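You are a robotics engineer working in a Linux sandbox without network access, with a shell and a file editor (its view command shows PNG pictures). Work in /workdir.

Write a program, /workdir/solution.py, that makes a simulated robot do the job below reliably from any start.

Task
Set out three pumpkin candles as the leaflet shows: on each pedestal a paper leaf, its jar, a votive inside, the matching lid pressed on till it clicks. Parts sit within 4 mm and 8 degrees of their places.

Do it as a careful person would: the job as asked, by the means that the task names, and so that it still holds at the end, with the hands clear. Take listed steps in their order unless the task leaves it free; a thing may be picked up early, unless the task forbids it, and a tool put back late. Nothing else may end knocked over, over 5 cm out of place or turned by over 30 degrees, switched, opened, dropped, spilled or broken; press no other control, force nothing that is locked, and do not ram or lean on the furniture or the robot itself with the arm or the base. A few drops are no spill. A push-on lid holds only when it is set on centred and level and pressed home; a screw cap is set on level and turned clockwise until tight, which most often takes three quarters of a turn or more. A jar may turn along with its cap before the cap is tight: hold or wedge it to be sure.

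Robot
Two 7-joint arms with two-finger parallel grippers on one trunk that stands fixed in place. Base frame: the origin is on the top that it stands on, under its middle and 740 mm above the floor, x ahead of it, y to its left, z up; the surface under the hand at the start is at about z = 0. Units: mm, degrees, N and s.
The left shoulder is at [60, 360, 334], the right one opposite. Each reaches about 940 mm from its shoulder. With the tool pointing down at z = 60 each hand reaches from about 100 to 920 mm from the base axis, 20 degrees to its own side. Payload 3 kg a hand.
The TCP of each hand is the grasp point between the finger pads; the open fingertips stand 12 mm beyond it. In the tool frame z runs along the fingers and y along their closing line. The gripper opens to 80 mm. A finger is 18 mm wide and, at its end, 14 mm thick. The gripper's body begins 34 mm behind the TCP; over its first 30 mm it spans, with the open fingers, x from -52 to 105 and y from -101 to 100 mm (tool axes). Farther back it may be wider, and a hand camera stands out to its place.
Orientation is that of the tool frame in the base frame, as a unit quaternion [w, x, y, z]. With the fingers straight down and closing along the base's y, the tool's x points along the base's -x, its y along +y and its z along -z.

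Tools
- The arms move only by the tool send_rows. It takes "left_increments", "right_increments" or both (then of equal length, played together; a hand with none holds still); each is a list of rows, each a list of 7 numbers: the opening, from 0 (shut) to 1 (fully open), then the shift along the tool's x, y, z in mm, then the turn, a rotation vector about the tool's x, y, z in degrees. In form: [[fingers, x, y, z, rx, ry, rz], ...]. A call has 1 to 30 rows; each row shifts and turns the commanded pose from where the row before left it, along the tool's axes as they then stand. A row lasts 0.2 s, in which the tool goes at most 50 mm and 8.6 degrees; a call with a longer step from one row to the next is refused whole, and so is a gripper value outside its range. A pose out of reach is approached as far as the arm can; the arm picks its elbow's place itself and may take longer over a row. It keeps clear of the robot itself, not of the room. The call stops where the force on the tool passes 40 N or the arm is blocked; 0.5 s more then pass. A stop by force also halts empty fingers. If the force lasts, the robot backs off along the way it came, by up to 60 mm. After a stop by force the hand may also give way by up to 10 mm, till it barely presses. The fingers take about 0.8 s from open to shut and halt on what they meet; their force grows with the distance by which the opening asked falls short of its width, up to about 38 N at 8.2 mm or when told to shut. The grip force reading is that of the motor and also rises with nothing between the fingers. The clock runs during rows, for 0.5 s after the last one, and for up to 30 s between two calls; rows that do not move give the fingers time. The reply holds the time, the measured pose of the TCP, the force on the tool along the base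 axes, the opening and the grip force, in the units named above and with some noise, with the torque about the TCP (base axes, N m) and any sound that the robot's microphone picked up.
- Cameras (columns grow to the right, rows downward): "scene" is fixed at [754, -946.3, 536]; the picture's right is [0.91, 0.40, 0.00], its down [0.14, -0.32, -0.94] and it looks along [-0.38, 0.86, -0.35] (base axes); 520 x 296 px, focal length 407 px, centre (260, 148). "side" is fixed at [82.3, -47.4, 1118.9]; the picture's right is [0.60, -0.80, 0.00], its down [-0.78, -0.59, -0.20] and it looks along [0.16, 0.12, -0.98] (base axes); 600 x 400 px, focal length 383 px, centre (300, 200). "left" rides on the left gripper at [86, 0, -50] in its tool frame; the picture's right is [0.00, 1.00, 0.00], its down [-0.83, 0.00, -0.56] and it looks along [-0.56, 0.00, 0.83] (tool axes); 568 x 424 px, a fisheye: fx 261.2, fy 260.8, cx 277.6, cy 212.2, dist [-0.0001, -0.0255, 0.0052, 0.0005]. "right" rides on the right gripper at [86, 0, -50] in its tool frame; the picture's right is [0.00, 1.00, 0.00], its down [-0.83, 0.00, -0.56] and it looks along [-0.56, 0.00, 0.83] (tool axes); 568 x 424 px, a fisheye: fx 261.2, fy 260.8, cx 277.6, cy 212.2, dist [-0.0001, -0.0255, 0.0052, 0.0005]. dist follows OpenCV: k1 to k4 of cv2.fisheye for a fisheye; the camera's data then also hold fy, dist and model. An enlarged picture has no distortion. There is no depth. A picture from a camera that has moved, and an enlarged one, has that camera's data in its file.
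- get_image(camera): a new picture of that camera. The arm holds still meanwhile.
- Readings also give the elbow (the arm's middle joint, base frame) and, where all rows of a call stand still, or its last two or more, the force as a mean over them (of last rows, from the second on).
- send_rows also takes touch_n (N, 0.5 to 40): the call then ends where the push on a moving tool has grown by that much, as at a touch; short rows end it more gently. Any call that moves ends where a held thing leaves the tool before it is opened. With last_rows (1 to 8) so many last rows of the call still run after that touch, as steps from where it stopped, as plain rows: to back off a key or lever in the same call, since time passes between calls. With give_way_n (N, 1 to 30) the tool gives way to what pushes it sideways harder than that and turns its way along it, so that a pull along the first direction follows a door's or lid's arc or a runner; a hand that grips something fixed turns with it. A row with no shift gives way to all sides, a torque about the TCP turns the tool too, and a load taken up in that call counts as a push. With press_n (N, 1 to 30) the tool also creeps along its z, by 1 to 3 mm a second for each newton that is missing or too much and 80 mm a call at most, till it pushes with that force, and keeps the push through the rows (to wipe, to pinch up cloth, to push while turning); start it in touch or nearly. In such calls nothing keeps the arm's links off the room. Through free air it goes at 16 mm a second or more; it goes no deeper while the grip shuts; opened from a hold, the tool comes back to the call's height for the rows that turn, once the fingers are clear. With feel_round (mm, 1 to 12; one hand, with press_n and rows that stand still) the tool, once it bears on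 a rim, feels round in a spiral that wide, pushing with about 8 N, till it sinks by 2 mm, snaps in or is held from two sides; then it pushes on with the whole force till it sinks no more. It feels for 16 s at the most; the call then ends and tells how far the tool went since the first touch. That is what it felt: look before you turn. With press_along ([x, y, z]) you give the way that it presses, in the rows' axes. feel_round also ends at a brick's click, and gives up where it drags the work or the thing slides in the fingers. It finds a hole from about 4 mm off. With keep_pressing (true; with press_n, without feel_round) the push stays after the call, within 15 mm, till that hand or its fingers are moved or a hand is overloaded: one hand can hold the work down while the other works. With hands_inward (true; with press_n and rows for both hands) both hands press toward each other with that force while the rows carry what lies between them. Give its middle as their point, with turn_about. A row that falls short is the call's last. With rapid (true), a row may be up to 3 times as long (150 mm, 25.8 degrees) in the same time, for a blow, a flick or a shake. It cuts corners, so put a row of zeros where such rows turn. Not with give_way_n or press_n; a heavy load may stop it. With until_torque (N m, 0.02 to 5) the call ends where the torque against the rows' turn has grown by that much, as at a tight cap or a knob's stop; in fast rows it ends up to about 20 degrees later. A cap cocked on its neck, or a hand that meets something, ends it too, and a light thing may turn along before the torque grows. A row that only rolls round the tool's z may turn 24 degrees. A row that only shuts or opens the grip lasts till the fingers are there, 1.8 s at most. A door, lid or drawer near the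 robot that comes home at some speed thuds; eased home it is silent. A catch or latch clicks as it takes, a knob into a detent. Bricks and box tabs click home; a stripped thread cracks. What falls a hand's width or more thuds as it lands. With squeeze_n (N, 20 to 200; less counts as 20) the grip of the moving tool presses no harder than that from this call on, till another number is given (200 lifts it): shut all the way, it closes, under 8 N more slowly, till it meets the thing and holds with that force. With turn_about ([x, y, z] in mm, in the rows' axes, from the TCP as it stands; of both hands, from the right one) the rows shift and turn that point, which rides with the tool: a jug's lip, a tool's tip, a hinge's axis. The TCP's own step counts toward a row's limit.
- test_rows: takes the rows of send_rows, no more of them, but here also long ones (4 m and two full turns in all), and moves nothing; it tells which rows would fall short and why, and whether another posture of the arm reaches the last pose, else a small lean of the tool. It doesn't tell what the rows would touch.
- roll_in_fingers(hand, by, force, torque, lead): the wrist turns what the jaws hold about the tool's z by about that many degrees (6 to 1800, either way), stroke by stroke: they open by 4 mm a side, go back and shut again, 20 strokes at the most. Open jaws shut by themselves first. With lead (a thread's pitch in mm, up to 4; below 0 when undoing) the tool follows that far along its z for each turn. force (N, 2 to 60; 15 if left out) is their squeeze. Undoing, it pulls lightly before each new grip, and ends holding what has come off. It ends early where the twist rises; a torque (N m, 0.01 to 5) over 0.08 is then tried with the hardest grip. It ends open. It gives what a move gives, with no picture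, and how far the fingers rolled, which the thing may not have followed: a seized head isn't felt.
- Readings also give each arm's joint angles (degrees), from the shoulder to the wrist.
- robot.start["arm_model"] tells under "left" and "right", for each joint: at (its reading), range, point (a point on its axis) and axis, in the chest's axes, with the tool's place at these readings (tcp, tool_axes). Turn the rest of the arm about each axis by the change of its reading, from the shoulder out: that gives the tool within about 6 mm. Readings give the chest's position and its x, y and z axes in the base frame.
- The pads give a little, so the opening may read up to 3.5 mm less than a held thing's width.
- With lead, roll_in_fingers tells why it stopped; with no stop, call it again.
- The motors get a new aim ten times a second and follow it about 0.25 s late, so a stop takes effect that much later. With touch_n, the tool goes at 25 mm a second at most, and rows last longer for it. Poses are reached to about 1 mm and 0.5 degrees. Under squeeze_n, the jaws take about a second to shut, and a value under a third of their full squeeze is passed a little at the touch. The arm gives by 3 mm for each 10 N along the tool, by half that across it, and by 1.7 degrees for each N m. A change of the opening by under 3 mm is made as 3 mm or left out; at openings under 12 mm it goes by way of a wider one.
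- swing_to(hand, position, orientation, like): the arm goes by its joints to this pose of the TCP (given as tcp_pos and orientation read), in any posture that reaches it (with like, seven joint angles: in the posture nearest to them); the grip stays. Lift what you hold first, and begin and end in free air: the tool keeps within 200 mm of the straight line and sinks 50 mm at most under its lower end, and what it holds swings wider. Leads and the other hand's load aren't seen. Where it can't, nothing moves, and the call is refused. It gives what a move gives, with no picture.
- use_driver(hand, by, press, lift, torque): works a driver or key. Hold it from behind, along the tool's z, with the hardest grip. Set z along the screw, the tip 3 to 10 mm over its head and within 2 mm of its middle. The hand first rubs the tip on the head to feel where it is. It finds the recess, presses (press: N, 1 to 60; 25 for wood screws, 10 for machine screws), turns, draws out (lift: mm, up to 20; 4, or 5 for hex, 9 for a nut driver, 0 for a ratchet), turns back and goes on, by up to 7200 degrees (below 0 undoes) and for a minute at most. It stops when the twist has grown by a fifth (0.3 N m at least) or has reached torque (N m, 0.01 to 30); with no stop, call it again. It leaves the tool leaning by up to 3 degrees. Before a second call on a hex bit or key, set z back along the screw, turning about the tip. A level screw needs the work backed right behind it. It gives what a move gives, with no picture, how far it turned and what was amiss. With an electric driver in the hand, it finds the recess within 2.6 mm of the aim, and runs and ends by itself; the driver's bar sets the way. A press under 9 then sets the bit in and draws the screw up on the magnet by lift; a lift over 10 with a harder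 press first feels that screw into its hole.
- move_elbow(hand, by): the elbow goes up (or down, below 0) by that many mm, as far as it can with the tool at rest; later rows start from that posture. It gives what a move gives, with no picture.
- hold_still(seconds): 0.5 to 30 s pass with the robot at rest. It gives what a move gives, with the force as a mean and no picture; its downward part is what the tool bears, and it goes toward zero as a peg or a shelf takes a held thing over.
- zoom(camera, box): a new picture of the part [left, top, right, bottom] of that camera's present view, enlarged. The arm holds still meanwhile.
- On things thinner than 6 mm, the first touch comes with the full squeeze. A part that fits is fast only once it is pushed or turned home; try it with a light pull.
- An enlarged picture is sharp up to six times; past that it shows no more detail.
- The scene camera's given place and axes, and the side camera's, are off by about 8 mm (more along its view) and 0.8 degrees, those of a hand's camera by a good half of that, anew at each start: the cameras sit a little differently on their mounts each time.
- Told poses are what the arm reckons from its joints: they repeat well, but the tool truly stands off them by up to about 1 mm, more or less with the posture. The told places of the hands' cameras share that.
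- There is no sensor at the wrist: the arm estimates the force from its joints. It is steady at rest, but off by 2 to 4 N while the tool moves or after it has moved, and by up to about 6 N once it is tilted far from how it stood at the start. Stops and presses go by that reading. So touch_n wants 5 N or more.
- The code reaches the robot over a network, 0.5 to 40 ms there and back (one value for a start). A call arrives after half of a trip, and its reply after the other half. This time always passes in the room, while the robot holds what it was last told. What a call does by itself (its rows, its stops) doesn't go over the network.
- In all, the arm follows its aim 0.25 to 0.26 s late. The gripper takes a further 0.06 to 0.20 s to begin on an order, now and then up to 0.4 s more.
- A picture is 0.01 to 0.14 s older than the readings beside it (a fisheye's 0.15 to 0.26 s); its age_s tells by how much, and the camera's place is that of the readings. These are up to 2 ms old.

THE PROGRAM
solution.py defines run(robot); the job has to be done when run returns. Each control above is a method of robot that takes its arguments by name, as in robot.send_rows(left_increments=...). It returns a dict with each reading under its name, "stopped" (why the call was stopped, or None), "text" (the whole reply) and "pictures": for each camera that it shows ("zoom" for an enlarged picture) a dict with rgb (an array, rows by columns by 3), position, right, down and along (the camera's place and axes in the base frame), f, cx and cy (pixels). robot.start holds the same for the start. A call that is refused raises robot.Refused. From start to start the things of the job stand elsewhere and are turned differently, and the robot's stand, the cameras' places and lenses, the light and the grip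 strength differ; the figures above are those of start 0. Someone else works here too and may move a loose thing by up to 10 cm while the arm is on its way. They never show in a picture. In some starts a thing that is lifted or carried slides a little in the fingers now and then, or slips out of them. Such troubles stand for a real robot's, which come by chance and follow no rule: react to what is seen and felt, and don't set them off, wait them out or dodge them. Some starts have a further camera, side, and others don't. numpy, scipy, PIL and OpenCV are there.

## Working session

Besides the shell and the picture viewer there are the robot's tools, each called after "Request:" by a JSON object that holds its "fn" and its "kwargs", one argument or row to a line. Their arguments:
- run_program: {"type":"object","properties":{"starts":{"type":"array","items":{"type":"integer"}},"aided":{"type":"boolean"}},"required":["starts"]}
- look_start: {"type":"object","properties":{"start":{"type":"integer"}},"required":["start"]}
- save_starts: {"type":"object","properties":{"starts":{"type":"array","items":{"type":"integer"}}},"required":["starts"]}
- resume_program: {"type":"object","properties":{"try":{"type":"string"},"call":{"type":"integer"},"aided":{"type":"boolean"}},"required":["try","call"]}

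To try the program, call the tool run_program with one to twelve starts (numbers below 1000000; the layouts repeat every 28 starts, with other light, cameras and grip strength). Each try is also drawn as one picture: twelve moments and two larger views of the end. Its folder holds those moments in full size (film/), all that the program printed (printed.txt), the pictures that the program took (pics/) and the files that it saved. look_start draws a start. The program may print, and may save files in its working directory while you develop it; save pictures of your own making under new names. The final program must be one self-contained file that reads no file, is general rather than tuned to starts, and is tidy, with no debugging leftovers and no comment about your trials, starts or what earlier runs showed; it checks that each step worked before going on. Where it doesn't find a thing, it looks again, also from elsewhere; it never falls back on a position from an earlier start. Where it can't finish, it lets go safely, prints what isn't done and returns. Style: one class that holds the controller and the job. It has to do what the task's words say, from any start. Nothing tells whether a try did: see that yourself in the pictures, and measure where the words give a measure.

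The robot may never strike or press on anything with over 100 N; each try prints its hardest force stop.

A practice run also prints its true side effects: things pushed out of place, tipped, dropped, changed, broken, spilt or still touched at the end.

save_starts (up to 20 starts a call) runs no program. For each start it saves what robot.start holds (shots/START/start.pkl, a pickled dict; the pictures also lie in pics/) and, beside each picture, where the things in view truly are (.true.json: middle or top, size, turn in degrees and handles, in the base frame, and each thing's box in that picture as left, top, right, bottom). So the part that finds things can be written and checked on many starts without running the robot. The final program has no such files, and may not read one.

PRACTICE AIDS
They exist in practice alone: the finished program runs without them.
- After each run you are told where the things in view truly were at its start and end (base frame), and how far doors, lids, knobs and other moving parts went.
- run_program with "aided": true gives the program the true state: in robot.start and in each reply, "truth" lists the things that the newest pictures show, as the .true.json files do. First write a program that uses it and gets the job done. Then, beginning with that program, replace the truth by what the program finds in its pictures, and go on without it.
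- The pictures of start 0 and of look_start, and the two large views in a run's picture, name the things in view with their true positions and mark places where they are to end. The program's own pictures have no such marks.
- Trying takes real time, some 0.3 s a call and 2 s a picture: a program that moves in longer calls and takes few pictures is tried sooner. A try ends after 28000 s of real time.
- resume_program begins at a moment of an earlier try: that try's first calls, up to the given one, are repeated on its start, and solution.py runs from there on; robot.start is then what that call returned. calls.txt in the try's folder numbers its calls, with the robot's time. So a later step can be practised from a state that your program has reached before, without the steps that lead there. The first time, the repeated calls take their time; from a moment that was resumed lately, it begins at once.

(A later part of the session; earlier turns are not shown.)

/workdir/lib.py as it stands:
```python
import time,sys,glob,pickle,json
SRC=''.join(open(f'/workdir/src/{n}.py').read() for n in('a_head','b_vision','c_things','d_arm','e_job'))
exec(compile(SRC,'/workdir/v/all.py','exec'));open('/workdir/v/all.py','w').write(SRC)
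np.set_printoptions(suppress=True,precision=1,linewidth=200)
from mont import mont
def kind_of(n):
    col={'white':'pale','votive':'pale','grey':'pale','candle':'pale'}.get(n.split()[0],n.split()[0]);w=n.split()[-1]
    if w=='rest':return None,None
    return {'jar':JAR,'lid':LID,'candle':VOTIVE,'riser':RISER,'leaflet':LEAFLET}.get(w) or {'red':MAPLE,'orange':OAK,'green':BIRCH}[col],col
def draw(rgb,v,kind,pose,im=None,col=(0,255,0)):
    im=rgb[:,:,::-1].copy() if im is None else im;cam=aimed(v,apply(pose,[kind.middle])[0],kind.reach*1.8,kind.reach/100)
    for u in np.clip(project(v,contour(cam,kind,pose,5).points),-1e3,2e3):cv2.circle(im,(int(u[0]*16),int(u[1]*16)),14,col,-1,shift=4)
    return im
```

```bash
cd /workdir; sed -n 401,800p src/e_job.py; cat dev_tail.py mk.py sc.py
```

```text
        ways = approach(contacts)
        load = None if grips is None else carried(ways @ inv(grips)[..., None, :, :], part.kind.balls)
        cost, begin = assess(arm, ways, part.kind.hold.opening, self.solids(arm, without=part), load)
        for other, contact, penalty in part.shunned:
            if other is arm:
                apart = size(step_between(contacts, contact))
                cost += np.where(apart < 8, penalty, 6.0 * (apart < 25))
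        return cost, begin

    def spots(self, part, rest):
        """Poses at open spots of the table for a part that lies as rest does, and their costs."""
        points = lattice(range(180, 620, 40), range(-440, 480, 40), [20])
        solids = self.solids(self.active, without=part)[1:]
        room = np.min([distance(solid, points) for solid in solids], 0) - part.kind.reach
        cost = np.where((room > 25) & (self.on_table(points) > 120), np.maximum(1 - room / 110, 0) * 3, np.inf)
        for place in self.raised:
            cost += 4 * np.maximum(1 - size(points - place) / 300, 0)
        cost += size(points[:, :2] - [400, 0]) / 250 + self.random.uniform(0, 0.5, len(points))
        best = [k for k in np.argsort(cost)[:16] if np.isfinite(cost[k])]
        if not best:
            raise RuntimeError('no free spot on the table')
        middle = apply(rest, [part.kind.middle])[0]
        turned = all_round(shift(*-middle[:2]) @ rest, 30)
        return (shift(*points[best, :2].T)[:, None] @ turned).reshape(-1, 4, 4), np.repeat(cost[best], len(turned))

    def boxed_in(self, part):
        """Whether no grip will reach a part once the parts before it are in their places."""
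        poses = [other.pose for other in self.parts]
        for other in self.parts:
            if other.level < part.level:
                other.pose = self.goals(other)[0]
        grips = part.kind.hold.grips
        costs = [self.reach(arm, part, part.pose @ grips, grips)[0] for arm in self.arms]
        for other, pose in zip(self.parts, poses):
            other.pose = pose
        return np.isinf(costs).all()

    def plan(self, part, aside=False):
        """Chooses the arm and the grip for a part.  If no good grip serves both where it lies and at
        its place, it is first set down at a spot from which one does.  None if no grip reaches it."""
        hold, period = part.kind.hold, 360 / len(self.goals(part))
        alike = (hold.stance[:, None] == hold.stance) & ((hold.yaw[:, None] - hold.yaw) % period == 0)
        contacts, releases = part.pose @ hold.grips, self.release_poses(part, self.aims(part)[0], hold.grips)
        steep = np.where(np.abs(contacts[:, 2, 1]) > 0.35, np.inf, 3 * (1 + contacts[:, 2, 2]))
        choices = []
        for arm in self.arms:
            take, begin = self.reach(arm, part, contacts, hold.grips)
            leave = np.where(alike, self.reach(arm, part, releases, hold.grips)[0], np.inf).min(1)
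            choices += [Record(arm=arm, grip=grip, posture=posture, take=a, leave=b, spots=None)
                        for grip, posture, a, b in zip(hold.grips, begin, take + hold.cost + steep,
                                                       leave + hold.cost + hold.unfit)]
        takers = sorted((c for c in choices if np.isfinite(c.take)), key=lambda c: c.take)
        leavers = sorted((c for c in choices if np.isfinite(c.leave)), key=lambda c: c.leave)
        if not leavers:
            raise RuntimeError('no grip reaches its place')
        if not takers:
            return None
        direct = min(takers, key=lambda c: c.take + c.leave + 0.3 * (c.arm is not self.active))
        good = direct.take + direct.leave < takers[0].take + leavers[0].leave + (20 if part.staged else 7)
        if good and not aside:
            return direct
        spots, cost = self.spots(part, np.eye(4))
        onward = np.min([c.leave + self.reach(c.arm, part, spots @ c.grip, c.grip)[0] for c in leavers[:30:6]], 0)
        for choice in takers[:12]:
            if np.isfinite(self.reach(choice.arm, part, spots @ choice.grip, choice.grip)[0] + onward).any():
                choice.spots = spots, cost + onward
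                return choice
        if np.isfinite(direct.leave) and not aside:
            return direct
        takers[0].spots = self.spots(part, part.pose)
        return takers[0]

    # ---- handling

    def descend(self, arm, part, contact, above=7):
        """Brings the tool to just above a pose of contact, and returns the way back up."""
        way = approach(contact)
        clear = gaps(carried(way, hand_balls(part.kind.hold.opening)), self.solids(arm, without=part)).min() > -2.5
        verdict = self.call('test_rows', **self.rows(arm, [way[2], contact], 20))
        if not clear or 'every row is in reach' not in verdict['text']:
            part.shunned.append((arm, contact, np.inf))
            raise RuntimeError('the way down is not clear')
        if self.glide(arm, [way[2]], touch_n=12) or self.glide(arm, [shift(z=above) @ contact], touch_n=8):
            part.shunned.append((arm, contact, 12))
            self.glide(arm, [way[1], way[0]])
            raise RuntimeError('the hand met something on its way down')
        return [way[2], way[0]]

    def hover(self, arm, part, posture):
        """Takes the open hand over a part and finds the part again from there."""
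        self.park(self.other(arm))
        self.set_fingers(arm, part.kind.hold.opening)
        self.travel(arm, posture)
        expected = part.pose
        self.refind(arm, part, 14, part.mounted)
        if size(step_between(expected, part.pose)) > 20:
            raise RuntimeError('it lies otherwise than it seemed')

    def drag(self, part):
        """Slides a leaf whose stalk no grip reaches into the open, under the fingertips."""
        angles = np.radians(np.arange(0, 360, 20))
        slides = shift(60 * np.cos(angles), 60 * np.sin(angles))
        solids = self.solids(self.active, without=part)[1:]
        stalks = carried(slides @ part.pose @ part.kind.hold.grips[0], np.zeros((1, 4)))
        blades = carried(slides @ part.pose, part.kind.balls)
        slide = slides[np.argmax(gaps(stalks, solids).min(1) + 3 * np.minimum(gaps(blades, solids).min(1), 10))]
        choices = []
        for arm in self.arms:
            cost, begin = self.reach(arm, part, shift(z=4) @ part.pose @ FINGERTIPS, FINGERTIPS)
            cost += self.reach(arm, part, shift(z=4) @ slide @ part.pose @ FINGERTIPS, FINGERTIPS)[0]
            cost += gaps(carried(FINGERTIPS, hand_balls(part.kind.hold.opening)), part.kind.solids[-1:])[:, 0] < 5
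            choices.append((cost.min(), begin[cost.argmin()], FINGERTIPS[cost.argmin()], arm))
        cost, posture, touch, arm = min(choices, key=lambda choice: choice[0])
        if np.isinf(cost):
            raise RuntimeError('no grip reaches it')
        self.hover(arm, part, posture)
        self.descend(arm, part, shift(z=4) @ part.pose @ touch)
        self.glide(arm, [shift(z=-12) @ part.pose @ touch], 3, touch_n=6)
        self.glide(arm, [slide @ self.tool(arm)], 5, press_n=7, press_along=self.downward(arm))
        self.glide(arm, approach(self.tool(arm))[2::-2])
        part.pose = slide @ part.pose
        self.refind(arm, part, 30)

    def grasp(self, arm, part, grip, posture):
        """Closes the fingers on a part, and returns the way up."""
        hold = part.kind.hold
        self.hover(arm, part, posture)
        contact = part.pose @ grip
        way_up = self.descend(arm, part, contact)
        self.glide(arm, [contact], 4, touch_n=8)
        self.set_fingers(arm, 0, squeeze_n=hold.squeeze)
        if abs(self.width(arm) - hold.width) > 2 + 0.12 * hold.width:
            part.shunned.append((arm, contact, 6))
            self.set_fingers(arm, hold.opening)
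            self.glide(arm, way_up)
            raise RuntimeError('the fingers did not close on it')
        short = inv(contact) @ self.tool(arm)
        short[1, 3] = 0    # the closing fingers have centred the part
        arm.load, arm.grip = part, grip @ short
        return way_up

    def let_go(self, arm, pose, way_up):
        part, arm.load = arm.load, None
        part.pose = pose
        self.set_fingers(arm, part.kind.hold.opening)
        self.glide(arm, way_up)

    def pick(self, arm, part, grip, posture):
        way_up = self.grasp(arm, part, grip, posture)
        part.pose, part.mounted, part.done = None, False, False
        self.glide(arm, way_up)

    def nudge(self, part):
        """Corrects a part that sits nearly right by a short move, in which the arm's own errors
        cancel.  A closed jar may be moved by its lid; a leaf that carries a jar is slid."""
        riders = [other for other in self.stack(part)[part.level:] if other.mounted]
        step = step_between(part.pose, nearest(self.aims(part), part.pose)) * [1, 1, 0, 0, 0, 1]
        correction, choices = nudged(part.pose, step) @ inv(part.pose), []
        for arm, handle in product(self.arms, riders if part.level else [part]):
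            hold = handle.kind.hold
            cost, begin = self.reach(arm, handle, handle.pose @ hold.grips)
            cost += self.reach(arm, handle, correction @ handle.pose @ hold.grips)[0] + hold.cost + hold.unfit
            choices.append((cost.min(), begin[cost.argmin()], hold.grips[cost.argmin()], arm, handle))
        cost, posture, grip, arm, handle = min(choices, key=lambda choice: choice[0])
        if np.isinf(cost):
            raise RuntimeError('no grip reaches it')
        way_up = self.grasp(arm, handle, grip, posture)
        for rider in riders:
            rider.pose = correction @ rider.pose
        contact, lift = handle.pose @ arm.grip, shift(z=2 if part.level or len(riders) == 1 else 0)
        self.glide(arm, [lift @ self.tool(arm), lift @ contact, contact], 2, touch_n=10)
        self.let_go(arm, handle.pose, [correction @ pose for pose in way_up])
        self.judge(part)

    def measure_grip(self, arm):
        """Measures how the load sits in the fingers, in which it may have slid.  Tells whether
        nothing is amiss with it, as far as the hand does not hide it."""
        kind, grip = arm.load.kind, arm.grip
        view = self.snapshot(arm, apply(self.tool(arm) @ inv(grip), [kind.middle])[0], kind.reach * 1.15 + 8)
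        tool, hue = self.tool(arm), colour_map(view, arm.load.colour)

        def refine(pose, spread):
            return fit([view], [hue], kind, pose, spread, (3, 2, 1.5, 1, 1), tool)

        found = refine(tool @ inv(grip), (1.5, 0.5, 1.5, 1.5, 2, 2))
        if found.shown < 0.25:
            return True
        starts = [shift(z=-drop) @ tool @ spin(Y, angle) @ inv(grip) for drop in (0, 3, 6) for angle in (0, -8, 8)]
        starts += list(tool @ inv(grip) @ spin(Z, np.array([-10, 10])))
        slid = max((refine(pose, (3, 1, 3, 4, 5, 6)) for pose in starts), key=lambda result: result.evidence)
        if slid.quality > found.quality + 0.08:
            found = slid
        if found.quality > 0.5:
            arm.grip = inv(found.pose) @ tool
        return found.quality > 0.35

    def measure_support(self, arm, part):
        """Looks at what the part is to be set on or into, and returns where to aim from here.
        The load hides much of the riser, so that this look at it counts only half."""
        if part.level >= 2:
            self.refind(arm, self.stack(part)[1], 8)
            return self.aims(part)
        seat = shift(part.pedestal.x)
        return shift(*step_between(self.riser.pose @ seat, self.see_riser(arm) @ seat)[:2] / 2) @ self.aims(part)

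    def downward(self, arm):
        return (-self.tool(arm)[2, :3]).tolist()

    def press(self, arm):
        """Presses a lid straight down until it clicks, feeling for the mouth if need be."""
        still, arm.aim = {f'{arm.name}_increments': [[0] * 7] * 6}, None
        for options in ({'press_n': 18}, {'press_n': 26, 'feel_round': 3}):
            if not self.clicked:
                self.call('send_rows', **still, press_along=self.downward(arm), **options)

    def place(self, arm, spots=None):
        """Sets the load in its place, or down at the best of these spots with their costs."""
        part = arm.load
        targets, extra = spots or (self.aims(part), 0)
        cost, begin = self.reach(arm, part, self.release_poses(part, targets, arm.grip), arm.grip)
        best = np.argmin(cost + extra + size(begin - self.joints(arm)) / 300)
        if np.isinf(cost[best]):
            raise RuntimeError('it cannot be set down from this grip')
        self.travel(arm, begin[best])
        target = targets[best]
        if not self.measure_grip(arm) and spots is None:
            raise RuntimeError('it is not held as it should be')
        if spots is None:
            target = self.measure_support(arm, part)[best]
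        contact = self.release_poses(part, target, arm.grip)
        self.clicked = False
        way_up = self.descend(arm, part, contact)
        last = 1 if part.level == 0 else 0 if part.kind is VOTIVE and spots is None else -4
        self.glide(arm, [shift(z=last) @ contact], 2, touch_n=6)
        if part.kind is LID and spots is None:
            self.press(arm)
        self.let_go(arm, target, way_up)
        if spots is None:
            self.check(part)
        else:
            part.staged = True
            self.refind(arm, part, 10)

    def put_down(self, arm, spots):
        """Sets the load down where it is meant to go or, failing that, somewhere on the table."""
        for attempt in range(6):
            try:
                return self.place(arm, spots if attempt < 2 else self.spots(arm.load, np.eye(4)))
            except RuntimeError as setback:
                if not arm.load:
                    raise
                print(f'{self.describe(arm.load)}: {setback}')
        part, tool = arm.load, self.tool(arm)
        self.glide(arm, [shift(z=-tool[2, 3]) @ tool], touch_n=6)
        self.let_go(arm, None, [tool])
        self.lose(part, tool)

    def inspect(self, parts):
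        """Measures parts of one pedestal from straight above, against the riser.  What is not made
        out is looked for again from other sides."""
        middle = apply(parts[0].pose, [parts[0].kind.middle])[0]
        poses, extra = lookouts(middle, 240, (27, 34, 41)), 0
        for slack in (10, 25, 45):
            arm = self.go_and_see(self.arms, middle, poses, extra)
            extra += 20 * (size(step_between(poses, self.tool(arm))[:, 3:]) < 70)
            correction = self.riser.pose @ inv(self.see_riser(arm))
            for part in parts:
                pose = self.find_at(arm, part, part.pose, slack, level=True)
                if pose is not None:
                    part.pose, parts = correction @ pose, [other for other in parts if other is not part]
            if not parts:
                return
        self.lose(parts[0], parts[0].pose)
        raise RuntimeError(f'the {self.describe(parts[0])} is not on its pedestal')

    def judge(self, part):
        """Measures the leaf and the jar on a pedestal where this part has been moved.  A closed jar
        is where its lid is."""
        leaf, jar, _, lid = self.stack(part)
        self.inspect([other for other in (lid if lid.mounted else jar, leaf) if other.mounted])
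        if lid.mounted:
            jar.pose[:2, 3] = lid.pose[:2, 3]
        for other in (leaf, jar):
            if other.mounted:
                off, turned = self.miss(other)
                limits = self.LIMITS[min(other.misses // 2 + other.done, 2)]
                other.done = off < limits[0] and turned < limits[1]
                if not other.done:
                    other.misses += 1
                    print(f'{self.describe(other)}: it sits {off:.1f} mm and {turned:.0f} degrees off')

    def check(self, part):
        """Checks a part that has just been set in its place.  A votive that is seen in its jar goes
        with the jar from then on."""
        votive = self.stack(part)[2]
        if part is votive:
            self.inspect([part])
            part.done, part.pose = True, None
            return
        if part.kind is LID and not self.clicked:
            self.inspect([part])
            raise RuntimeError('it did not click')
        part.mounted, part.done = True, part.kind is LID
        self.judge(part)
        if part.kind is JAR and votive.done:
            votive.pose = self.goals(votive)[0]
            self.check(votive)

    # ---- the job

    def describe(self, part):
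        colour = {'pale': 'white'}.get(part.colour, part.colour)
        if part.kind is VOTIVE:
            return 'votive for the ' + self.describe(self.stack(part)[1])
        return f'{colour} {part.kind.name}'

    def next_part(self):
        """All leaves come first, then the jars, the votives and the lids."""
        due = [part for part in self.parts if not part.done and part.tries < self.TRIES
               and all(below.done for below in self.stack(part)[:part.level])]
        return min(due, key=lambda part: (part.level, part.tries // 3), default=None)

    def advance(self, part, aside=False):
        """Takes a part one move nearer to its place, or only aside to an open spot."""
        self.seek([part], 4)
        if part.pose is None:
            raise RuntimeError('it was not found')
        jar = self.stack(part)[1]
        if part.mounted and (max(self.miss(part)) < 15 or self.stack(part)[3].mounted):
            return self.nudge(part)
        if part.level == 0 and jar.mounted:
            part, aside = jar, True
        choice = self.plan(part, aside)
        if choice:
            self.pick(choice.arm, part, choice.grip, choice.posture)
            self.put_down(choice.arm, choice.spots)
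        elif part.level == 0:
            self.drag(part)
        else:
            raise RuntimeError('no grip reaches it')

    def attempt(self, name, step, *arguments):
        try:
            step(*arguments)
        except RuntimeError as setback:
            print(f'{name}: {setback}')
            return False
        return True

    def run(self):
        postures_above = SURVEYING + np.outer([0, -20, 20, -35], np.eye(7)[0])
        if any(self.attempt('survey', self.survey, posture) for posture in postures_above):
            self.attempt('survey', self.seek, self.parts, 10)
            self.raised = [leaf.pose[:3, 3] for leaf in self.parts[:3] if leaf.pose is not None]
            for part in self.parts[3:]:
                for _ in range(3):
                    if part.pose is not None and self.boxed_in(part):
                        self.attempt(self.describe(part), self.advance, part, True)
            while part := self.next_part():
                if self.riser.doubts > 1:
                    self.attempt('riser', self.follow_riser)
                part.tries += 1
                self.attempt(self.describe(part), self.advance, part)
                if self.active.load:
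                    self.attempt(self.describe(part), self.put_down, self.active, None)
            self.attempt('parking', self.park, self.active)
        undone = [self.describe(part) for part in self.parts if not part.done]
        print('Not done: ' + ', '.join(undone) if undone else 'All three candles are set out.')


def run(robot):
    CandleSetter(robot).run()


import pickle, time, traceback, copy
class Tap:
    def __init__(s, robot):
        s.robot, s.start, s.Refused = robot, robot.start, robot.Refused; s.log = []; s.keep('start', {}, robot.start)
    def keep(s, name, k, r):
        s.log.append((name, k, {**r, 'pictures': {c: {a: b for a, b in p.items() if a != 'rgb'} for c, p in r.get('pictures', {}).items()}} if isinstance(r, dict) else str(r)))
    def __getattr__(s, name):
        def call(**k):
            try: r = getattr(s.robot, name)(**k)
            except s.Refused as e: s.keep(name, k, e); raise
            s.keep(name, k, r); return r
        return call
EVENTS = []
def snap(c):
    T = [c.riser, c.leaflet] + c.parts
    ix = lambda t: next((i for i, o in enumerate(T) if o is t), None)
    return copy.deepcopy(dict(n=len(c.robot.log), cpu=time.process_time(), wall=c.wall, active=c.active.name,
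        things=[{k: v for k, v in vars(t).items() if k not in ('kind', 'pedestal', 'shunned')} for t in T],
        arms=[{**{k: v for k, v in vars(a).items() if k not in ('lens', 'load')}, 'load': ix(a.load)} for a in c.arms]))
def traced(name):
    f = getattr(CandleSetter, name)
    def g(c, *a, **k):
        T = [c.riser, c.leaflet] + c.parts
        def enc(x):
            for i, o in enumerate(T):
                if o is x: return ('T', i)
            for i, o in enumerate(c.arms):
                if o is x: return ('A', i)
            return copy.deepcopy(x) if isinstance(x, (np.ndarray, int, float, str)) else None
        e = dict(name=name, args=[enc(x) for x in a], kw={n: enc(x) for n, x in k.items()}, before=snap(c)); EVENTS.append(e)
        try: r = f(c, *a, **k); e['result'] = enc(r); return r
        except RuntimeError as x: e['error'] = str(x); raise
        finally: e['after'] = snap(c)
    setattr(CandleSetter, name, g)
for _n in ('find_at', 'measure_grip', 'measure_support', 'calibrate', 'scan', 'find_fixtures', 'advance', 'pick', 'place', 'descend', 'press', 'plan', 'see_riser', 'seek', 'drag', 'judge', 'inspect', 'nudge', 'check'):
    if hasattr(CandleSetter, _n): traced(_n)
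def run(robot):
    tap = Tap(robot)
    try:
        CandleSetter(tap).run()
        if 'truth' in robot.start:
            for cam in ('scene', 'left', 'right'): tap.get_image(camera=cam)
    except Exception: print(traceback.format_exc()[-900:])
    finally: pickle.dump((tap.log, EVENTS), open('log.pkl', 'wb'))
import sys
src=''.join(open(f'/workdir/src/{n}.py').read() for n in('a_head','b_vision','c_things','d_arm','e_job'))
if sys.argv[1:]!=['final']:src+=open('/workdir/dev_tail.py').read()
open('/workdir/solution.py','w').write(src);compile(src,'solution.py','exec')
"""end state of aided runs against the goal"""
from rp import *
def score(name):
    R=Run(name);T={}
    for n,k,r in R.log[-3:]:
        for t in r.get('truth',[]):
            T[t['name']+(str(np.round(np.array(t['centre'][:2])/30)) if 'votive' in t['name'] else '')]=t
    ri=T['grey candle riser'];Rz=shift(*ri['centre'][:2])@spin(Z,ri['yaw']);o=[];bad=0
    for p,col in zip(PLAN,('white','orange','blue')):
        for kind,nme,z in((p.leaf,p.leaf_colour+' ',0),(JAR,col+' pumpkin jar',1),(LID,col+' jar lid',42)):
            t=next((t for n,t in T.items() if n.startswith(nme) and kind_of(t['name'])[0] is kind),None)
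            if t is None:o.append('?');continue
            G=Rz@shift(p.x,0,p.top+z)
            if z==0:G=G@spin(Z,p.turn)@shift(p.beyond+{id(MAPLE):.6,id(OAK):-.8,id(BIRCH):1}[id(kind)])
            d=np.array(t['centre'])-G[:3,3]-[0,0,MID[kind.name]];per=360/len(kind.turns);y=(t['yaw']-heading(G)+per/2)%per-per/2
            w=size(d)>3.5 or abs(y)>6.5 or t['tilt']>3;bad+=w
            o.append(f"{size(d):.1f}/{abs(y):.0f}"+('!' if w else ''))
        o.append('|')
    print(R.dir[5:],' '.join(o),f"t={R.log[-1][2].get('time_s',0):.0f}")
for n in sys.argv[1:]:
    for d in sorted(glob.glob(f'runs/{n}*')):
        try:score(d)
        except Exception as x:print(d,'ERR',repr(x))
```

```bash
cd /workdir; python mk.py; ls runs | tail -20
```

```text
010_start40
010_start43
010_start45
010_start48
010_start51
010_start54
011_start0
012_start0
013_start60
013_start66
013_start75
013_start79
014_start103
014_start106
014_start108
014_start85
014_start88
014_start89
014_start93
014_start99
```

Request:
{"fn": "run_program", "kwargs": {
  "starts": [47,32,50,52,43,108],
  "aided": true
}}

```text
start 47: the program ran to its end; ended at 954 s after 704 calls; force stops 0; side effects: none; picture: runs/015_start47/film.png
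truly, at the start (base frame, mm): grey candle riser middle [217.0, 241.0, 38.0], turned -87.0 degrees; red maple paper leaf middle [517.0, 612.0, 24.0], turned 145.0 degrees; white pumpkin jar middle [132.0, -129.0, 24.0], turned 64.0 degrees; votive candle middle [416.0, -189.0, 19.0], turned -120.0 degrees; orange oak paper leaf middle [106.0, 518.0, 22.0], turned -9.0 degrees; blue pumpkin jar middle [364.0, 301.0, 24.0], turned 113.0 degrees; votive candle middle [415.0, -53.0, 19.0], turned 84.0 degrees; green birch paper leaf middle [319.0, 585.0, 26.0], turned 96.0 degrees; orange pumpkin jar middle [62.0, 208.0, 24.0], turned 177.0 degrees; votive candle middle [79.0, 50.0, 19.0], turned -99.0 degrees; white jar lid middle [333.0, -86.0, 25.0], turned 55.0 degrees; blue jar lid middle [180.0, -234.0, 25.0], turned 137.0 degrees; orange jar lid middle [360.0, 77.0, 25.0], turned 40.0 degrees; candle leaflet middle [556.0, 217.0, 133.0], turned -89.0 degrees; leaf rest middle [329.0, 539.0, 8.0], turned -80.0 degrees
truly, at the end (base frame, mm): grey candle riser middle [217.0, 241.0, 38.0], turned -87.0 degrees; red maple paper leaf middle [208.0, 378.0, 54.0], turned 163.0 degrees; white pumpkin jar middle [210.0, 375.0, 65.0], turned -1.0 degrees; votive candle middle [212.0, 374.0, 66.0], turned -161.0 degrees; orange oak paper leaf middle [216.0, 240.0, 89.0], turned -167.0 degrees; blue pumpkin jar middle [218.0, 242.0, 100.0], turned 94.0 degrees; votive candle middle [218.0, 241.0, 101.0], turned 144.0 degrees; green birch paper leaf middle [219.0, 105.0, 70.0], turned -157.0 degrees; orange pumpkin jar middle [224.0, 105.0, 81.0], turned 166.0 degrees; votive candle middle [79.0, 50.0, 19.0], turned -99.0 degrees; white jar lid middle [210.0, 375.0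, 107.0], turned -112.0 degrees; blue jar lid middle [217.0, 242.0, 142.0], turned -84.0 degrees; orange jar lid middle [360.0, 77.0, 25.0], turned 40.0 degrees
votive for the orange jar: no grip reaches it
votive for the orange jar: no grip reaches it
votive for the orange jar: no grip reaches it
red leaf: it sits 2.4 mm and 4 degrees off
red leaf: it sits 1.9 mm and 5 degrees off
orange leaf: the way down is not clear
orange jar: the way down is not clear
orange jar: it sits 3.1 mm and 2 degrees off
blue jar: the hand met something on its way down
votive for the orange jar: no grip reaches it
votive for the orange jar: no grip reaches it
votive for the orange jar: no grip reaches it
votive for the blue jar: it slipped out of the fingers
votive for the orange jar: no grip reaches it
votive for the orange jar: no grip reaches it
votive for the orange jar: no grip reaches it
votive for the orange jar: no grip reaches it
votive for the orange jar: no grip reaches it
votive for the orange jar: no grip reaches it
votive for the orange jar: no grip reaches it
votive for the orange jar: no grip reaches it
votive for the orange jar: no grip reaches it
votive for the orange jar: no grip reaches it
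votive for the orange jar: no grip reaches it
white lid: it did not click
white lid: it is not held as it should be
white lid: it did not click
blue lid: it slipped out of the fingers
white lid: it did not click
white jar: it sits 22.2 mm and 12 degrees off
white jar: it sits 3.6 mm and 0 degrees off
white jar: it sits 3.0 mm and 0 degrees off
Not done: votive for the orange jar, orange lid

start 32: the program ran to its end; ended at 698 s after 534 calls; force stops 0; side effects: none; picture: runs/015_start32/film.png
truly, at the start (base frame, mm): grey candle riser middle [335.0, 156.0, 38.0], turned -88.0 degrees; red maple paper leaf middle [521.0, 489.0, 23.0], turned -81.0 degrees; white pumpkin jar middle [194.0, 316.0, 29.0], turned -70.0 degrees; votive candle middle [332.0, -124.0, 19.0], turned -72.0 degrees; orange oak paper leaf middle [113.0, 518.0, 24.0], turned -63.0 degrees; blue pumpkin jar middle [172.0, 196.0, 24.0], turned -48.0 degrees; votive candle middle [144.0, -40.0, 19.0], turned 28.0 degrees; green birch paper leaf middle [350.0, 482.0, 26.0], turned -105.0 degrees; orange pumpkin jar middle [202.0, 88.0, 24.0], turned 112.0 degrees; votive candle middle [241.0, -271.0, 19.0], turned 112.0 degrees; white jar lid middle [409.0, -205.0, 25.0], turned -34.0 degrees; blue jar lid middle [454.0, 37.0, 25.0], turned -39.0 degrees; orange jar lid middle [586.0, -223.0, 25.0], turned 161.0 degrees; candle leaflet middle [641.0, 156.0, 133.0], turned -101.0 degrees
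truly, at the end (base frame, mm): grey candle riser middle [335.0, 156.0, 38.0], turned -88.0 degrees; red maple paper leaf middle [326.0, 292.0, 54.0], turned 167.0 degrees; white pumpkin jar middle [194.0, 316.0, 29.0], turned -70.0 degrees; votive candle middle [332.0, -124.0, 19.0], turned -72.0 degrees; orange oak paper leaf middle [335.0, 157.0, 89.0], turned -168.0 degrees; blue pumpkin jar middle [330.0, 293.0, 65.0], turned -50.0 degrees; votive candle middle [340.0, 23.0, 82.0], turned 85.0 degrees; green birch paper leaf middle [336.0, 20.0, 70.0], turned -158.0 degrees; orange pumpkin jar middle [340.0, 23.0, 81.0], turned 166.0 degrees; votive candle middle [329.0, 293.0, 66.0], turned 137.0 degrees; white jar lid middle [330.0, 293.0, 107.0], turned -87.0 degrees; blue jar lid middle [454.0, 37.0, 25.0], turned -39.0 degrees; orange jar lid middle [340.0, 23.0, 123.0], turned -87.0 degrees
survey: no clear route
blue jar: it was not found
blue jar: it was not found
blue jar: it was not found
blue jar: it was not found
blue jar: it was not found
blue jar: it was not found
blue jar: it was not found
blue jar: it was not found
blue jar: it was not found
blue jar: it was not found
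blue jar: it was not found
blue jar: it was not found
blue jar: it was not found
blue jar: it was not found
Not done: blue jar, votive for the blue jar, blue lid

start 50: the program ran to its end; ended at 526 s after 424 calls; force stops 0; side effects: none; picture: runs/015_start50/film.png
truly, at the start (base frame, mm): grey candle riser middle [347.0, 56.0, 38.0], turned -89.0 degrees; red maple paper leaf middle [548.0, 463.0, 23.0], turned -176.0 degrees; white pumpkin jar middle [211.0, 14.0, 24.0], turned -26.0 degrees; votive candle middle [471.0, 62.0, 19.0], turned 88.0 degrees; orange oak paper leaf middle [183.0, 479.0, 25.0], turned 65.0 degrees; blue pumpkin jar middle [110.0, 94.0, 24.0], turned 72.0 degrees; votive candle middle [366.0, -377.0, 19.0], turned 144.0 degrees; green birch paper leaf middle [362.0, 418.0, 30.0], turned -95.0 degrees; orange pumpkin jar middle [109.0, 221.0, 24.0], turned -130.0 degrees; votive candle middle [196.0, -146.0, 19.0], turned 9.0 degrees; white jar lid middle [461.0, -185.0, 25.0], turned 108.0 degrees; blue jar lid middle [429.0, -286.0, 25.0], turned -142.0 degrees; orange jar lid middle [509.0, -53.0, 25.0], turned -5.0 degrees; candle leaflet middle [664.0, 107.0, 133.0], turned -86.0 degrees; leaf rest middle [366.0, 422.0, 8.0], turned -97.0 degrees
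truly, at the end (base frame, mm): grey candle riser middle [347.0, 56.0, 38.0], turned -89.0 degrees; red maple paper leaf middle [342.0, 193.0, 54.0], turned 166.0 degrees; white pumpkin jar middle [346.0, 192.0, 65.0], turned 55.0 degrees; votive candle middle [350.0, -78.0, 82.0], turned 128.0 degrees; orange oak paper leaf middle [348.0, 56.0, 89.0], turned -169.0 degrees; blue pumpkin jar middle [348.0, 57.0, 100.0], turned 20.0 degrees; votive candle middle [346.0, 192.0, 66.0], turned -90.0 degrees; green birch paper leaf middle [345.0, -80.0, 70.0], turned -159.0 degrees; orange pumpkin jar middle [350.0, -78.0, 81.0], turned -89.0 degrees; votive candle middle [348.0, 56.0, 101.0], turned 28.0 degrees; white jar lid middle [346.0, 192.0, 107.0], turned -89.0 degrees; blue jar lid middle [348.0, 57.0, 142.0], turned -89.0 degrees; orange jar lid middle [350.0, -78.0, 123.0], turned -89.0 degrees
orange leaf: the orange leaf is not where it was
orange jar: the way down is not clear
All three candles are set out.

start 52: the program ran to its end; ended at 506 s after 408 calls; force stops 0; side effects: none; picture: runs/015_start52/film.png
truly, at the start (base frame, mm): grey candle riser middle [321.0, 168.0, 38.0], turned -92.0 degrees; red maple paper leaf middle [518.0, 559.0, 20.0], turned 91.0 degrees; white pumpkin jar middle [173.0, 258.0, 24.0], turned -65.0 degrees; votive candle middle [141.0, -62.0, 19.0], turned 157.0 degrees; orange oak paper leaf middle [157.0, 621.0, 23.0], turned 40.0 degrees; blue pumpkin jar middle [438.0, 180.0, 24.0], turned 126.0 degrees; votive candle middle [446.0, -195.0, 19.0], turned -5.0 degrees; green birch paper leaf middle [310.0, 510.0, 30.0], turned -102.0 degrees; orange pumpkin jar middle [484.0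, 371.0, 24.0], turned -157.0 degrees; votive candle middle [133.0, 28.0, 19.0], turned -66.0 degrees; white jar lid middle [672.0, -109.0, 25.0], turned 167.0 degrees; blue jar lid middle [445.0, 61.0, 25.0], turned 83.0 degrees; orange jar lid middle [458.0, -47.0, 25.0], turned -116.0 degrees; candle leaflet middle [651.0, 162.0, 133.0], turned -95.0 degrees
truly, at the end (base frame, mm): grey candle riser middle [321.0, 168.0, 38.0], turned -92.0 degrees; red maple paper leaf middle [322.0, 304.0, 54.0], turned 163.0 degrees; white pumpkin jar middle [323.0, 304.0, 65.0], turned -19.0 degrees; votive candle middle [320.0, 168.0, 101.0], turned -179.0 degrees; orange oak paper leaf middle [320.0, 168.0, 89.0], turned -172.0 degrees; blue pumpkin jar middle [321.0, 168.0, 100.0], turned 125.0 degrees; votive candle middle [317.0, 33.0, 82.0], turned 30.0 degrees; green birch paper leaf middle [312.0, 32.0, 70.0], turned -162.0 degrees; orange pumpkin jar middle [317.0, 34.0, 81.0], turned 126.0 degrees; votive candle middle [323.0, 303.0, 66.0], turned -166.0 degrees; white jar lid middle [323.0, 304.0, 107.0], turned -91.0 degrees; blue jar lid middle [321.0, 168.0, 142.0], turned -91.0 degrees; orange jar lid middle [317.0, 34.0, 123.0], turned -92.0 degrees
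All three candles are set out.

start 43: the program ran to its end; ended at 571 s after 442 calls; force stops 0; side effects: none; picture: runs/015_start43/film.png
truly, at the start (base frame, mm): grey candle riser middle [241.0, 177.0, 38.0], turned 85.0 degrees; red maple paper leaf middle [383.0, 609.0, 30.0], turned -168.0 degrees; white pumpkin jar middle [48.0, 206.0, 24.0], turned -96.0 degrees; votive candle middle [63.0, 82.0, 19.0], turned -162.0 degrees; orange oak paper leaf middle [70.0, 526.0, 26.0], turned 148.0 degrees; blue pumpkin jar middle [160.0, -185.0, 24.0], turned -102.0 degrees; votive candle middle [397.0, 288.0, 19.0], turned 93.0 degrees; green birch paper leaf middle [233.0, 595.0, 30.0], turned 106.0 degrees; orange pumpkin jar middle [412.0, 404.0, 24.0], turned 116.0 degrees; votive candle middle [378.0, -217.0, 19.0], turned 158.0 degrees; white jar lid middle [445.0, 158.0, 25.0], turned -7.0 degrees; blue jar lid middle [442.0, -81.0, 25.0], turned -76.0 degrees; orange jar lid middle [369.0, 16.0, 25.0], turned 167.0 degrees; candle leaflet middle [617.0, 234.0, 133.0], turned -85.0 degrees
truly, at the end (base frame, mm): grey candle riser middle [241.0, 177.0, 38.0], turned 85.0 degrees; red maple paper leaf middle [234.0, 42.0, 54.0], turned -20.0 degrees; white pumpkin jar middle [230.0, 43.0, 65.0], turned -58.0 degrees; votive candle middle [254.0, 313.0, 82.0], turned 83.0 degrees; orange oak paper leaf middle [241.0, 177.0, 89.0], turned 5.0 degrees; blue pumpkin jar middle [240.0, 178.0, 100.0], turned -129.0 degrees; green birch paper leaf middle [257.0, 312.0, 70.0], turned 15.0 degrees; orange pumpkin jar middle [253.0, 311.0, 81.0], turned -94.0 degrees; votive candle middle [230.0, 41.0, 66.0], turned -147.0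 degrees; white jar lid middle [230.0, 43.0, 107.0], turned 85.0 degrees; blue jar lid middle [240.0, 178.0, 142.0], turned 87.0 degrees; orange jar lid middle [253.0, 311.0, 123.0], turned 85.0 degrees
white jar: the way down is not clear
All three candles are set out.

start 108: the program ran to its end; ended at 522 s after 419 calls; force stops 0; side effects: none; picture: runs/015_start108/film.png
truly, at the start (base frame, mm): grey candle riser middle [321.0, 168.0, 38.0], turned -92.0 degrees; red maple paper leaf middle [518.0, 559.0, 20.0], turned 91.0 degrees; white pumpkin jar middle [173.0, 258.0, 24.0], turned -65.0 degrees; votive candle middle [141.0, -62.0, 19.0], turned 157.0 degrees; orange oak paper leaf middle [158.0, 621.0, 23.0], turned 40.0 degrees; blue pumpkin jar middle [439.0, 180.0, 24.0], turned 126.0 degrees; votive candle middle [446.0, -195.0, 19.0], turned -5.0 degrees; green birch paper leaf middle [310.0, 510.0, 30.0], turned -102.0 degrees; orange pumpkin jar middle [484.0, 371.0, 24.0], turned -158.0 degrees; votive candle middle [133.0, 28.0, 19.0], turned -66.0 degrees; white jar lid middle [672.0, -109.0, 25.0], turned 167.0 degrees; blue jar lid middle [445.0, 61.0, 25.0], turned 83.0 degrees; orange jar lid middle [458.0, -47.0, 25.0], turned -116.0 degrees; candle leaflet middle [651.0, 161.0, 133.0], turned -95.0 degrees
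truly, at the end (base frame, mm): grey candle riser middle [321.0, 168.0, 38.0], turned -92.0 degrees; red maple paper leaf middle [322.0, 304.0, 54.0], turned 163.0 degrees; white pumpkin jar middle [325.0, 302.0, 65.0], turned -20.0 degrees; votive candle middle [322.0, 167.0, 101.0], turned -164.0 degrees; orange oak paper leaf middle [321.0, 167.0, 89.0], turned -172.0 degrees; blue pumpkin jar middle [322.0, 167.0, 100.0], turned 125.0 degrees; votive candle middle [326.0, 301.0, 66.0], turned 56.0 degrees; green birch paper leaf middle [312.0, 32.0, 70.0], turned -162.0 degrees; orange pumpkin jar middle [317.0, 34.0, 81.0], turned 125.0 degrees; votive candle middle [317.0, 33.0, 82.0], turned 7.0 degrees; white jar lid middle [325.0, 302.0, 107.0], turned -91.0 degrees; blue jar lid middle [322.0, 167.0, 142.0], turned -91.0 degrees; orange jar lid middle [317.0, 34.0, 123.0], turned -91.0 degrees
votive for the orange jar: the fingers did not close on it
votive for the orange jar: the votive for the orange jar is not where it was
All three candles are set out.
```

```bash
cd /workdir; python sc.py 015; cat rp.py
```

```text
015_start108 0.3/0 1.2/0 1.2/1 | 0.4/0 1.2/1 1.2/1 | 1.2/0 1.4/1 1.4/1 | t=0
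015_start32 0.8/0 143.2/18! 2.1/1 | 0.9/0 1.9/2 1.9/1 | 1.5/0 141.5/2! 205.0/49! | t=0
015_start43 1.6/0 0.9/1 0.9/0 | 0.8/0 0.5/1 0.5/0 | 0.9/0 1.4/2 1.4/2 | t=0
015_start47 2.1/5 0.8/14! 0.8/25! | 1.0/0 1.2/1 170.1/127! | 0.8/0 1.4/1 1.0/3 | t=0
015_start50 1.4/0 1.7/0 1.7/0 | 0.7/0 1.2/0 1.2/0 | 1.9/0 1.4/1 1.4/0 | t=0
015_start52 0.3/0 2.9/1 2.9/1 | 0.4/0 1.2/2 1.2/0 | 0.2/0 0.0/1 0.0/1 | t=0
"""replay helpers"""
from lib import *
import os
class Run:
    def __init__(s,name):
        s.dir=name if os.path.isdir(str(name)) else glob.glob(f'runs/{name}*')[0]
        d=pickle.load(open(s.dir+'/log.pkl','rb'));s.log,s.events=d if isinstance(d,tuple) else (d,[])
        files=sorted(f for f in glob.glob(s.dir+'/pics/*.png') if not os.path.basename(f).startswith('000'))
        s.file=dict(zip([i for i,(n,k,r) in enumerate(s.log) if n in('zoom','get_image') and isinstance(r,dict)],files))
    def reply(s,i):
        n,k,r=s.log[i]
        if isinstance(r,str):return r
        return {**r,'pictures':{c:{**p,'rgb':cv2.imread(s.file[i] if i else f'{s.dir}/pics/000_{c}.png')[:,:,::-1]} for c,p in r['pictures'].items()}}
    def truth(s,i,thing,near=None):
        """true record of a thing, from the newest picture up to call i"""
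        for j in range(min(i,len(s.log))-1,-1,-1):
            r=s.log[j][2]
            if isinstance(r,dict) and r.get('pictures') and 'truth' in r:
                c=[t for t in r['truth'] if kind_of(t['name'])[0] is thing.kind and kind_of(t['name'])[1]==thing.colour]
                if c:return min(c,key=lambda t:0 if near is None else size(np.array(t['centre'])-near[:3,3]))
                if near is not None and thing.kind is not RISER:return None
    def setter(s,snap,cls=None):
        c=(cls or CandleSetter)(Player(s,snap['n']));T=[c.riser,c.leaflet]+c.parts;c.T=T
        for t,d in zip(T,snap['things']):vars(t).update(pickle.loads(pickle.dumps(d)))
        for a,d in zip(c.arms,snap['arms']):vars(a).update({**d,'load':None if d['load'] is None else T[d['load']]})
        c.wall=snap['wall'];c.active=c.arms[snap['active']=='right']
        for n,k,r in s.log[:snap['n']]:
            if n in('send_rows','swing_to','hold_still') and isinstance(r,dict):c.state,c.at_rest=r,n=='hold_still'
        return c
    def args(s,c,e):return [(c.T if x[0]=='T' else c.arms)[x[1]] if isinstance(x,tuple) else x for x in e['args']]
class Refused(Exception):pass
class Player:
    Refused=Refused
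    def __init__(s,run,n=1):s.run,s.n,s.start=run,n,run.reply(0)
    def __getattr__(s,name):
        def call(**k):
            ok=(name,) if name not in('zoom','get_image') else('zoom','get_image')
            while s.run.log[s.n][0] not in ok:s.n+=1
            r=s.run.reply(s.n);s.n+=1
            if isinstance(r,str):raise Refused(r)
            if len(ok)>1:s.last=p=next(iter(r['pictures'].values()));r['pictures']={c:p for c in('zoom','left','right')}
            return r
        return call
MID={'leaf':14,'jar':24,'votive':19,'lid':25,'riser':37.5,'leaflet':133}
def err(thing,pose,t):
    if pose is None:return 'None'
    if t is None:return 'no truth'
    k=thing.kind;x={id(MAPLE):.6,id(OAK):-.8,id(BIRCH):1}.get(id(k),0)
    d=apply(pose,[(x,0,MID[k.name])])[0]-t['centre'];per=360/len(getattr(k,'turns',[0]))
    y=0 if k is VOTIVE else (heading(pose)-t['yaw']+per/2)%per-per/2
    return f"{d[0]:5.1f}{d[1]:5.1f}{d[2]:5.1f} y{y:5.1f} t{tilt(pose):3.0f}/{t['tilt']:.0f}"
def nm(t):return t.colour[:3]+t.kind.name[:3]
def report(R,only=None,lo=0,hi=9999):
    for e in sorted(R.events,key=lambda e:(e['after']['n'],-e['before']['n'])):
        n=e['name']
        if not lo<=e['after']['n']<=hi:continue
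        if 'error' in e and n in('advance','place') and not(n=='advance' and any(o.get('error')==e['error'] and o['name']=='place' and o['after']['n']==e['after']['n'] for o in R.events)):print('     !!',e['error'][:60])
        if n=='plan' and 'error' not in e:print('--')
        if only and n not in only:continue
        if n in('advance','plan','pick','place','descend','seek','press','drag','judge','measure_support','inspect','nudge','check'):
            if 'error' in e and n=='advance':pass
            continue
        c=R.setter(e['after']);a=R.args(c,e);i=e['after']['n'];h=f"{i:4d} {n[:9]:9s} {a[0].name[0] if a and hasattr(a[0],'name') else ' '}"
        if n=='find_at':print(h,nm(a[1]),err(a[1],e.get('result'),R.truth(i,a[1],a[2])))
        elif n=='measure_grip':
            p=a[0].load;P=c.tool(a[0])@inv(a[0].grip);t=R.truth(i,p,P);g=e['before']['arms'][a[0].name=='right']['grip']
            print(h,nm(p),err(p,P,t),'| blind',err(p,c.tool(a[0])@inv(g),t),e.get('error',''))
        elif n in('calibrate','find_fixtures') or n=='measure_support' and a[1].level<2:
            print(h,'riser ',err(c.riser,c.riser.pose,R.truth(i,c.riser)),step_between(np.eye(4),a[0].mount).round(2) if n=='calibrate' else '',e.get('error',''))
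        elif n=='see_riser':print(h,'riser ',err(c.riser,e.get('result'),R.truth(i,c.riser)))
        elif n=='scan':
            for t,b in zip(c.T,e['before']['things']):
                if b['pose'] is None and t.pose is not None:print(h,nm(t),err(t,t.pose,R.truth(i,t)) if t.kind is not VOTIVE else t.pose[:3,3])
def moves(R,a,b):
    for i in range(a,b):
        n,k,r=R.log[i]
        if isinstance(r,str):print(i,n,'REFUSED',r);continue
        if n not in('send_rows','swing_to','test_rows'):continue
        if n=='test_rows':print(i,r['text'][:150]);continue
        h=k.get('hand') or ('left' if 'left_increments' in k else 'right')
        print(i,n[:5],h[0],len(k.get(h+'_increments',[])),{a:b for a,b in k.items() if a in('touch_n','press_n','feel_round','squeeze_n')},np.array(r[h+'_tcp_pos']),'F',np.array(r[h+'_contact_force']),'w',r[h+'_gripper_width'],r['stopped'] or '',r.get('heard') or '')
if __name__=='__main__':report(Run(sys.argv[1]),sys.argv[4:],*map(int,sys.argv[2:4]))
```

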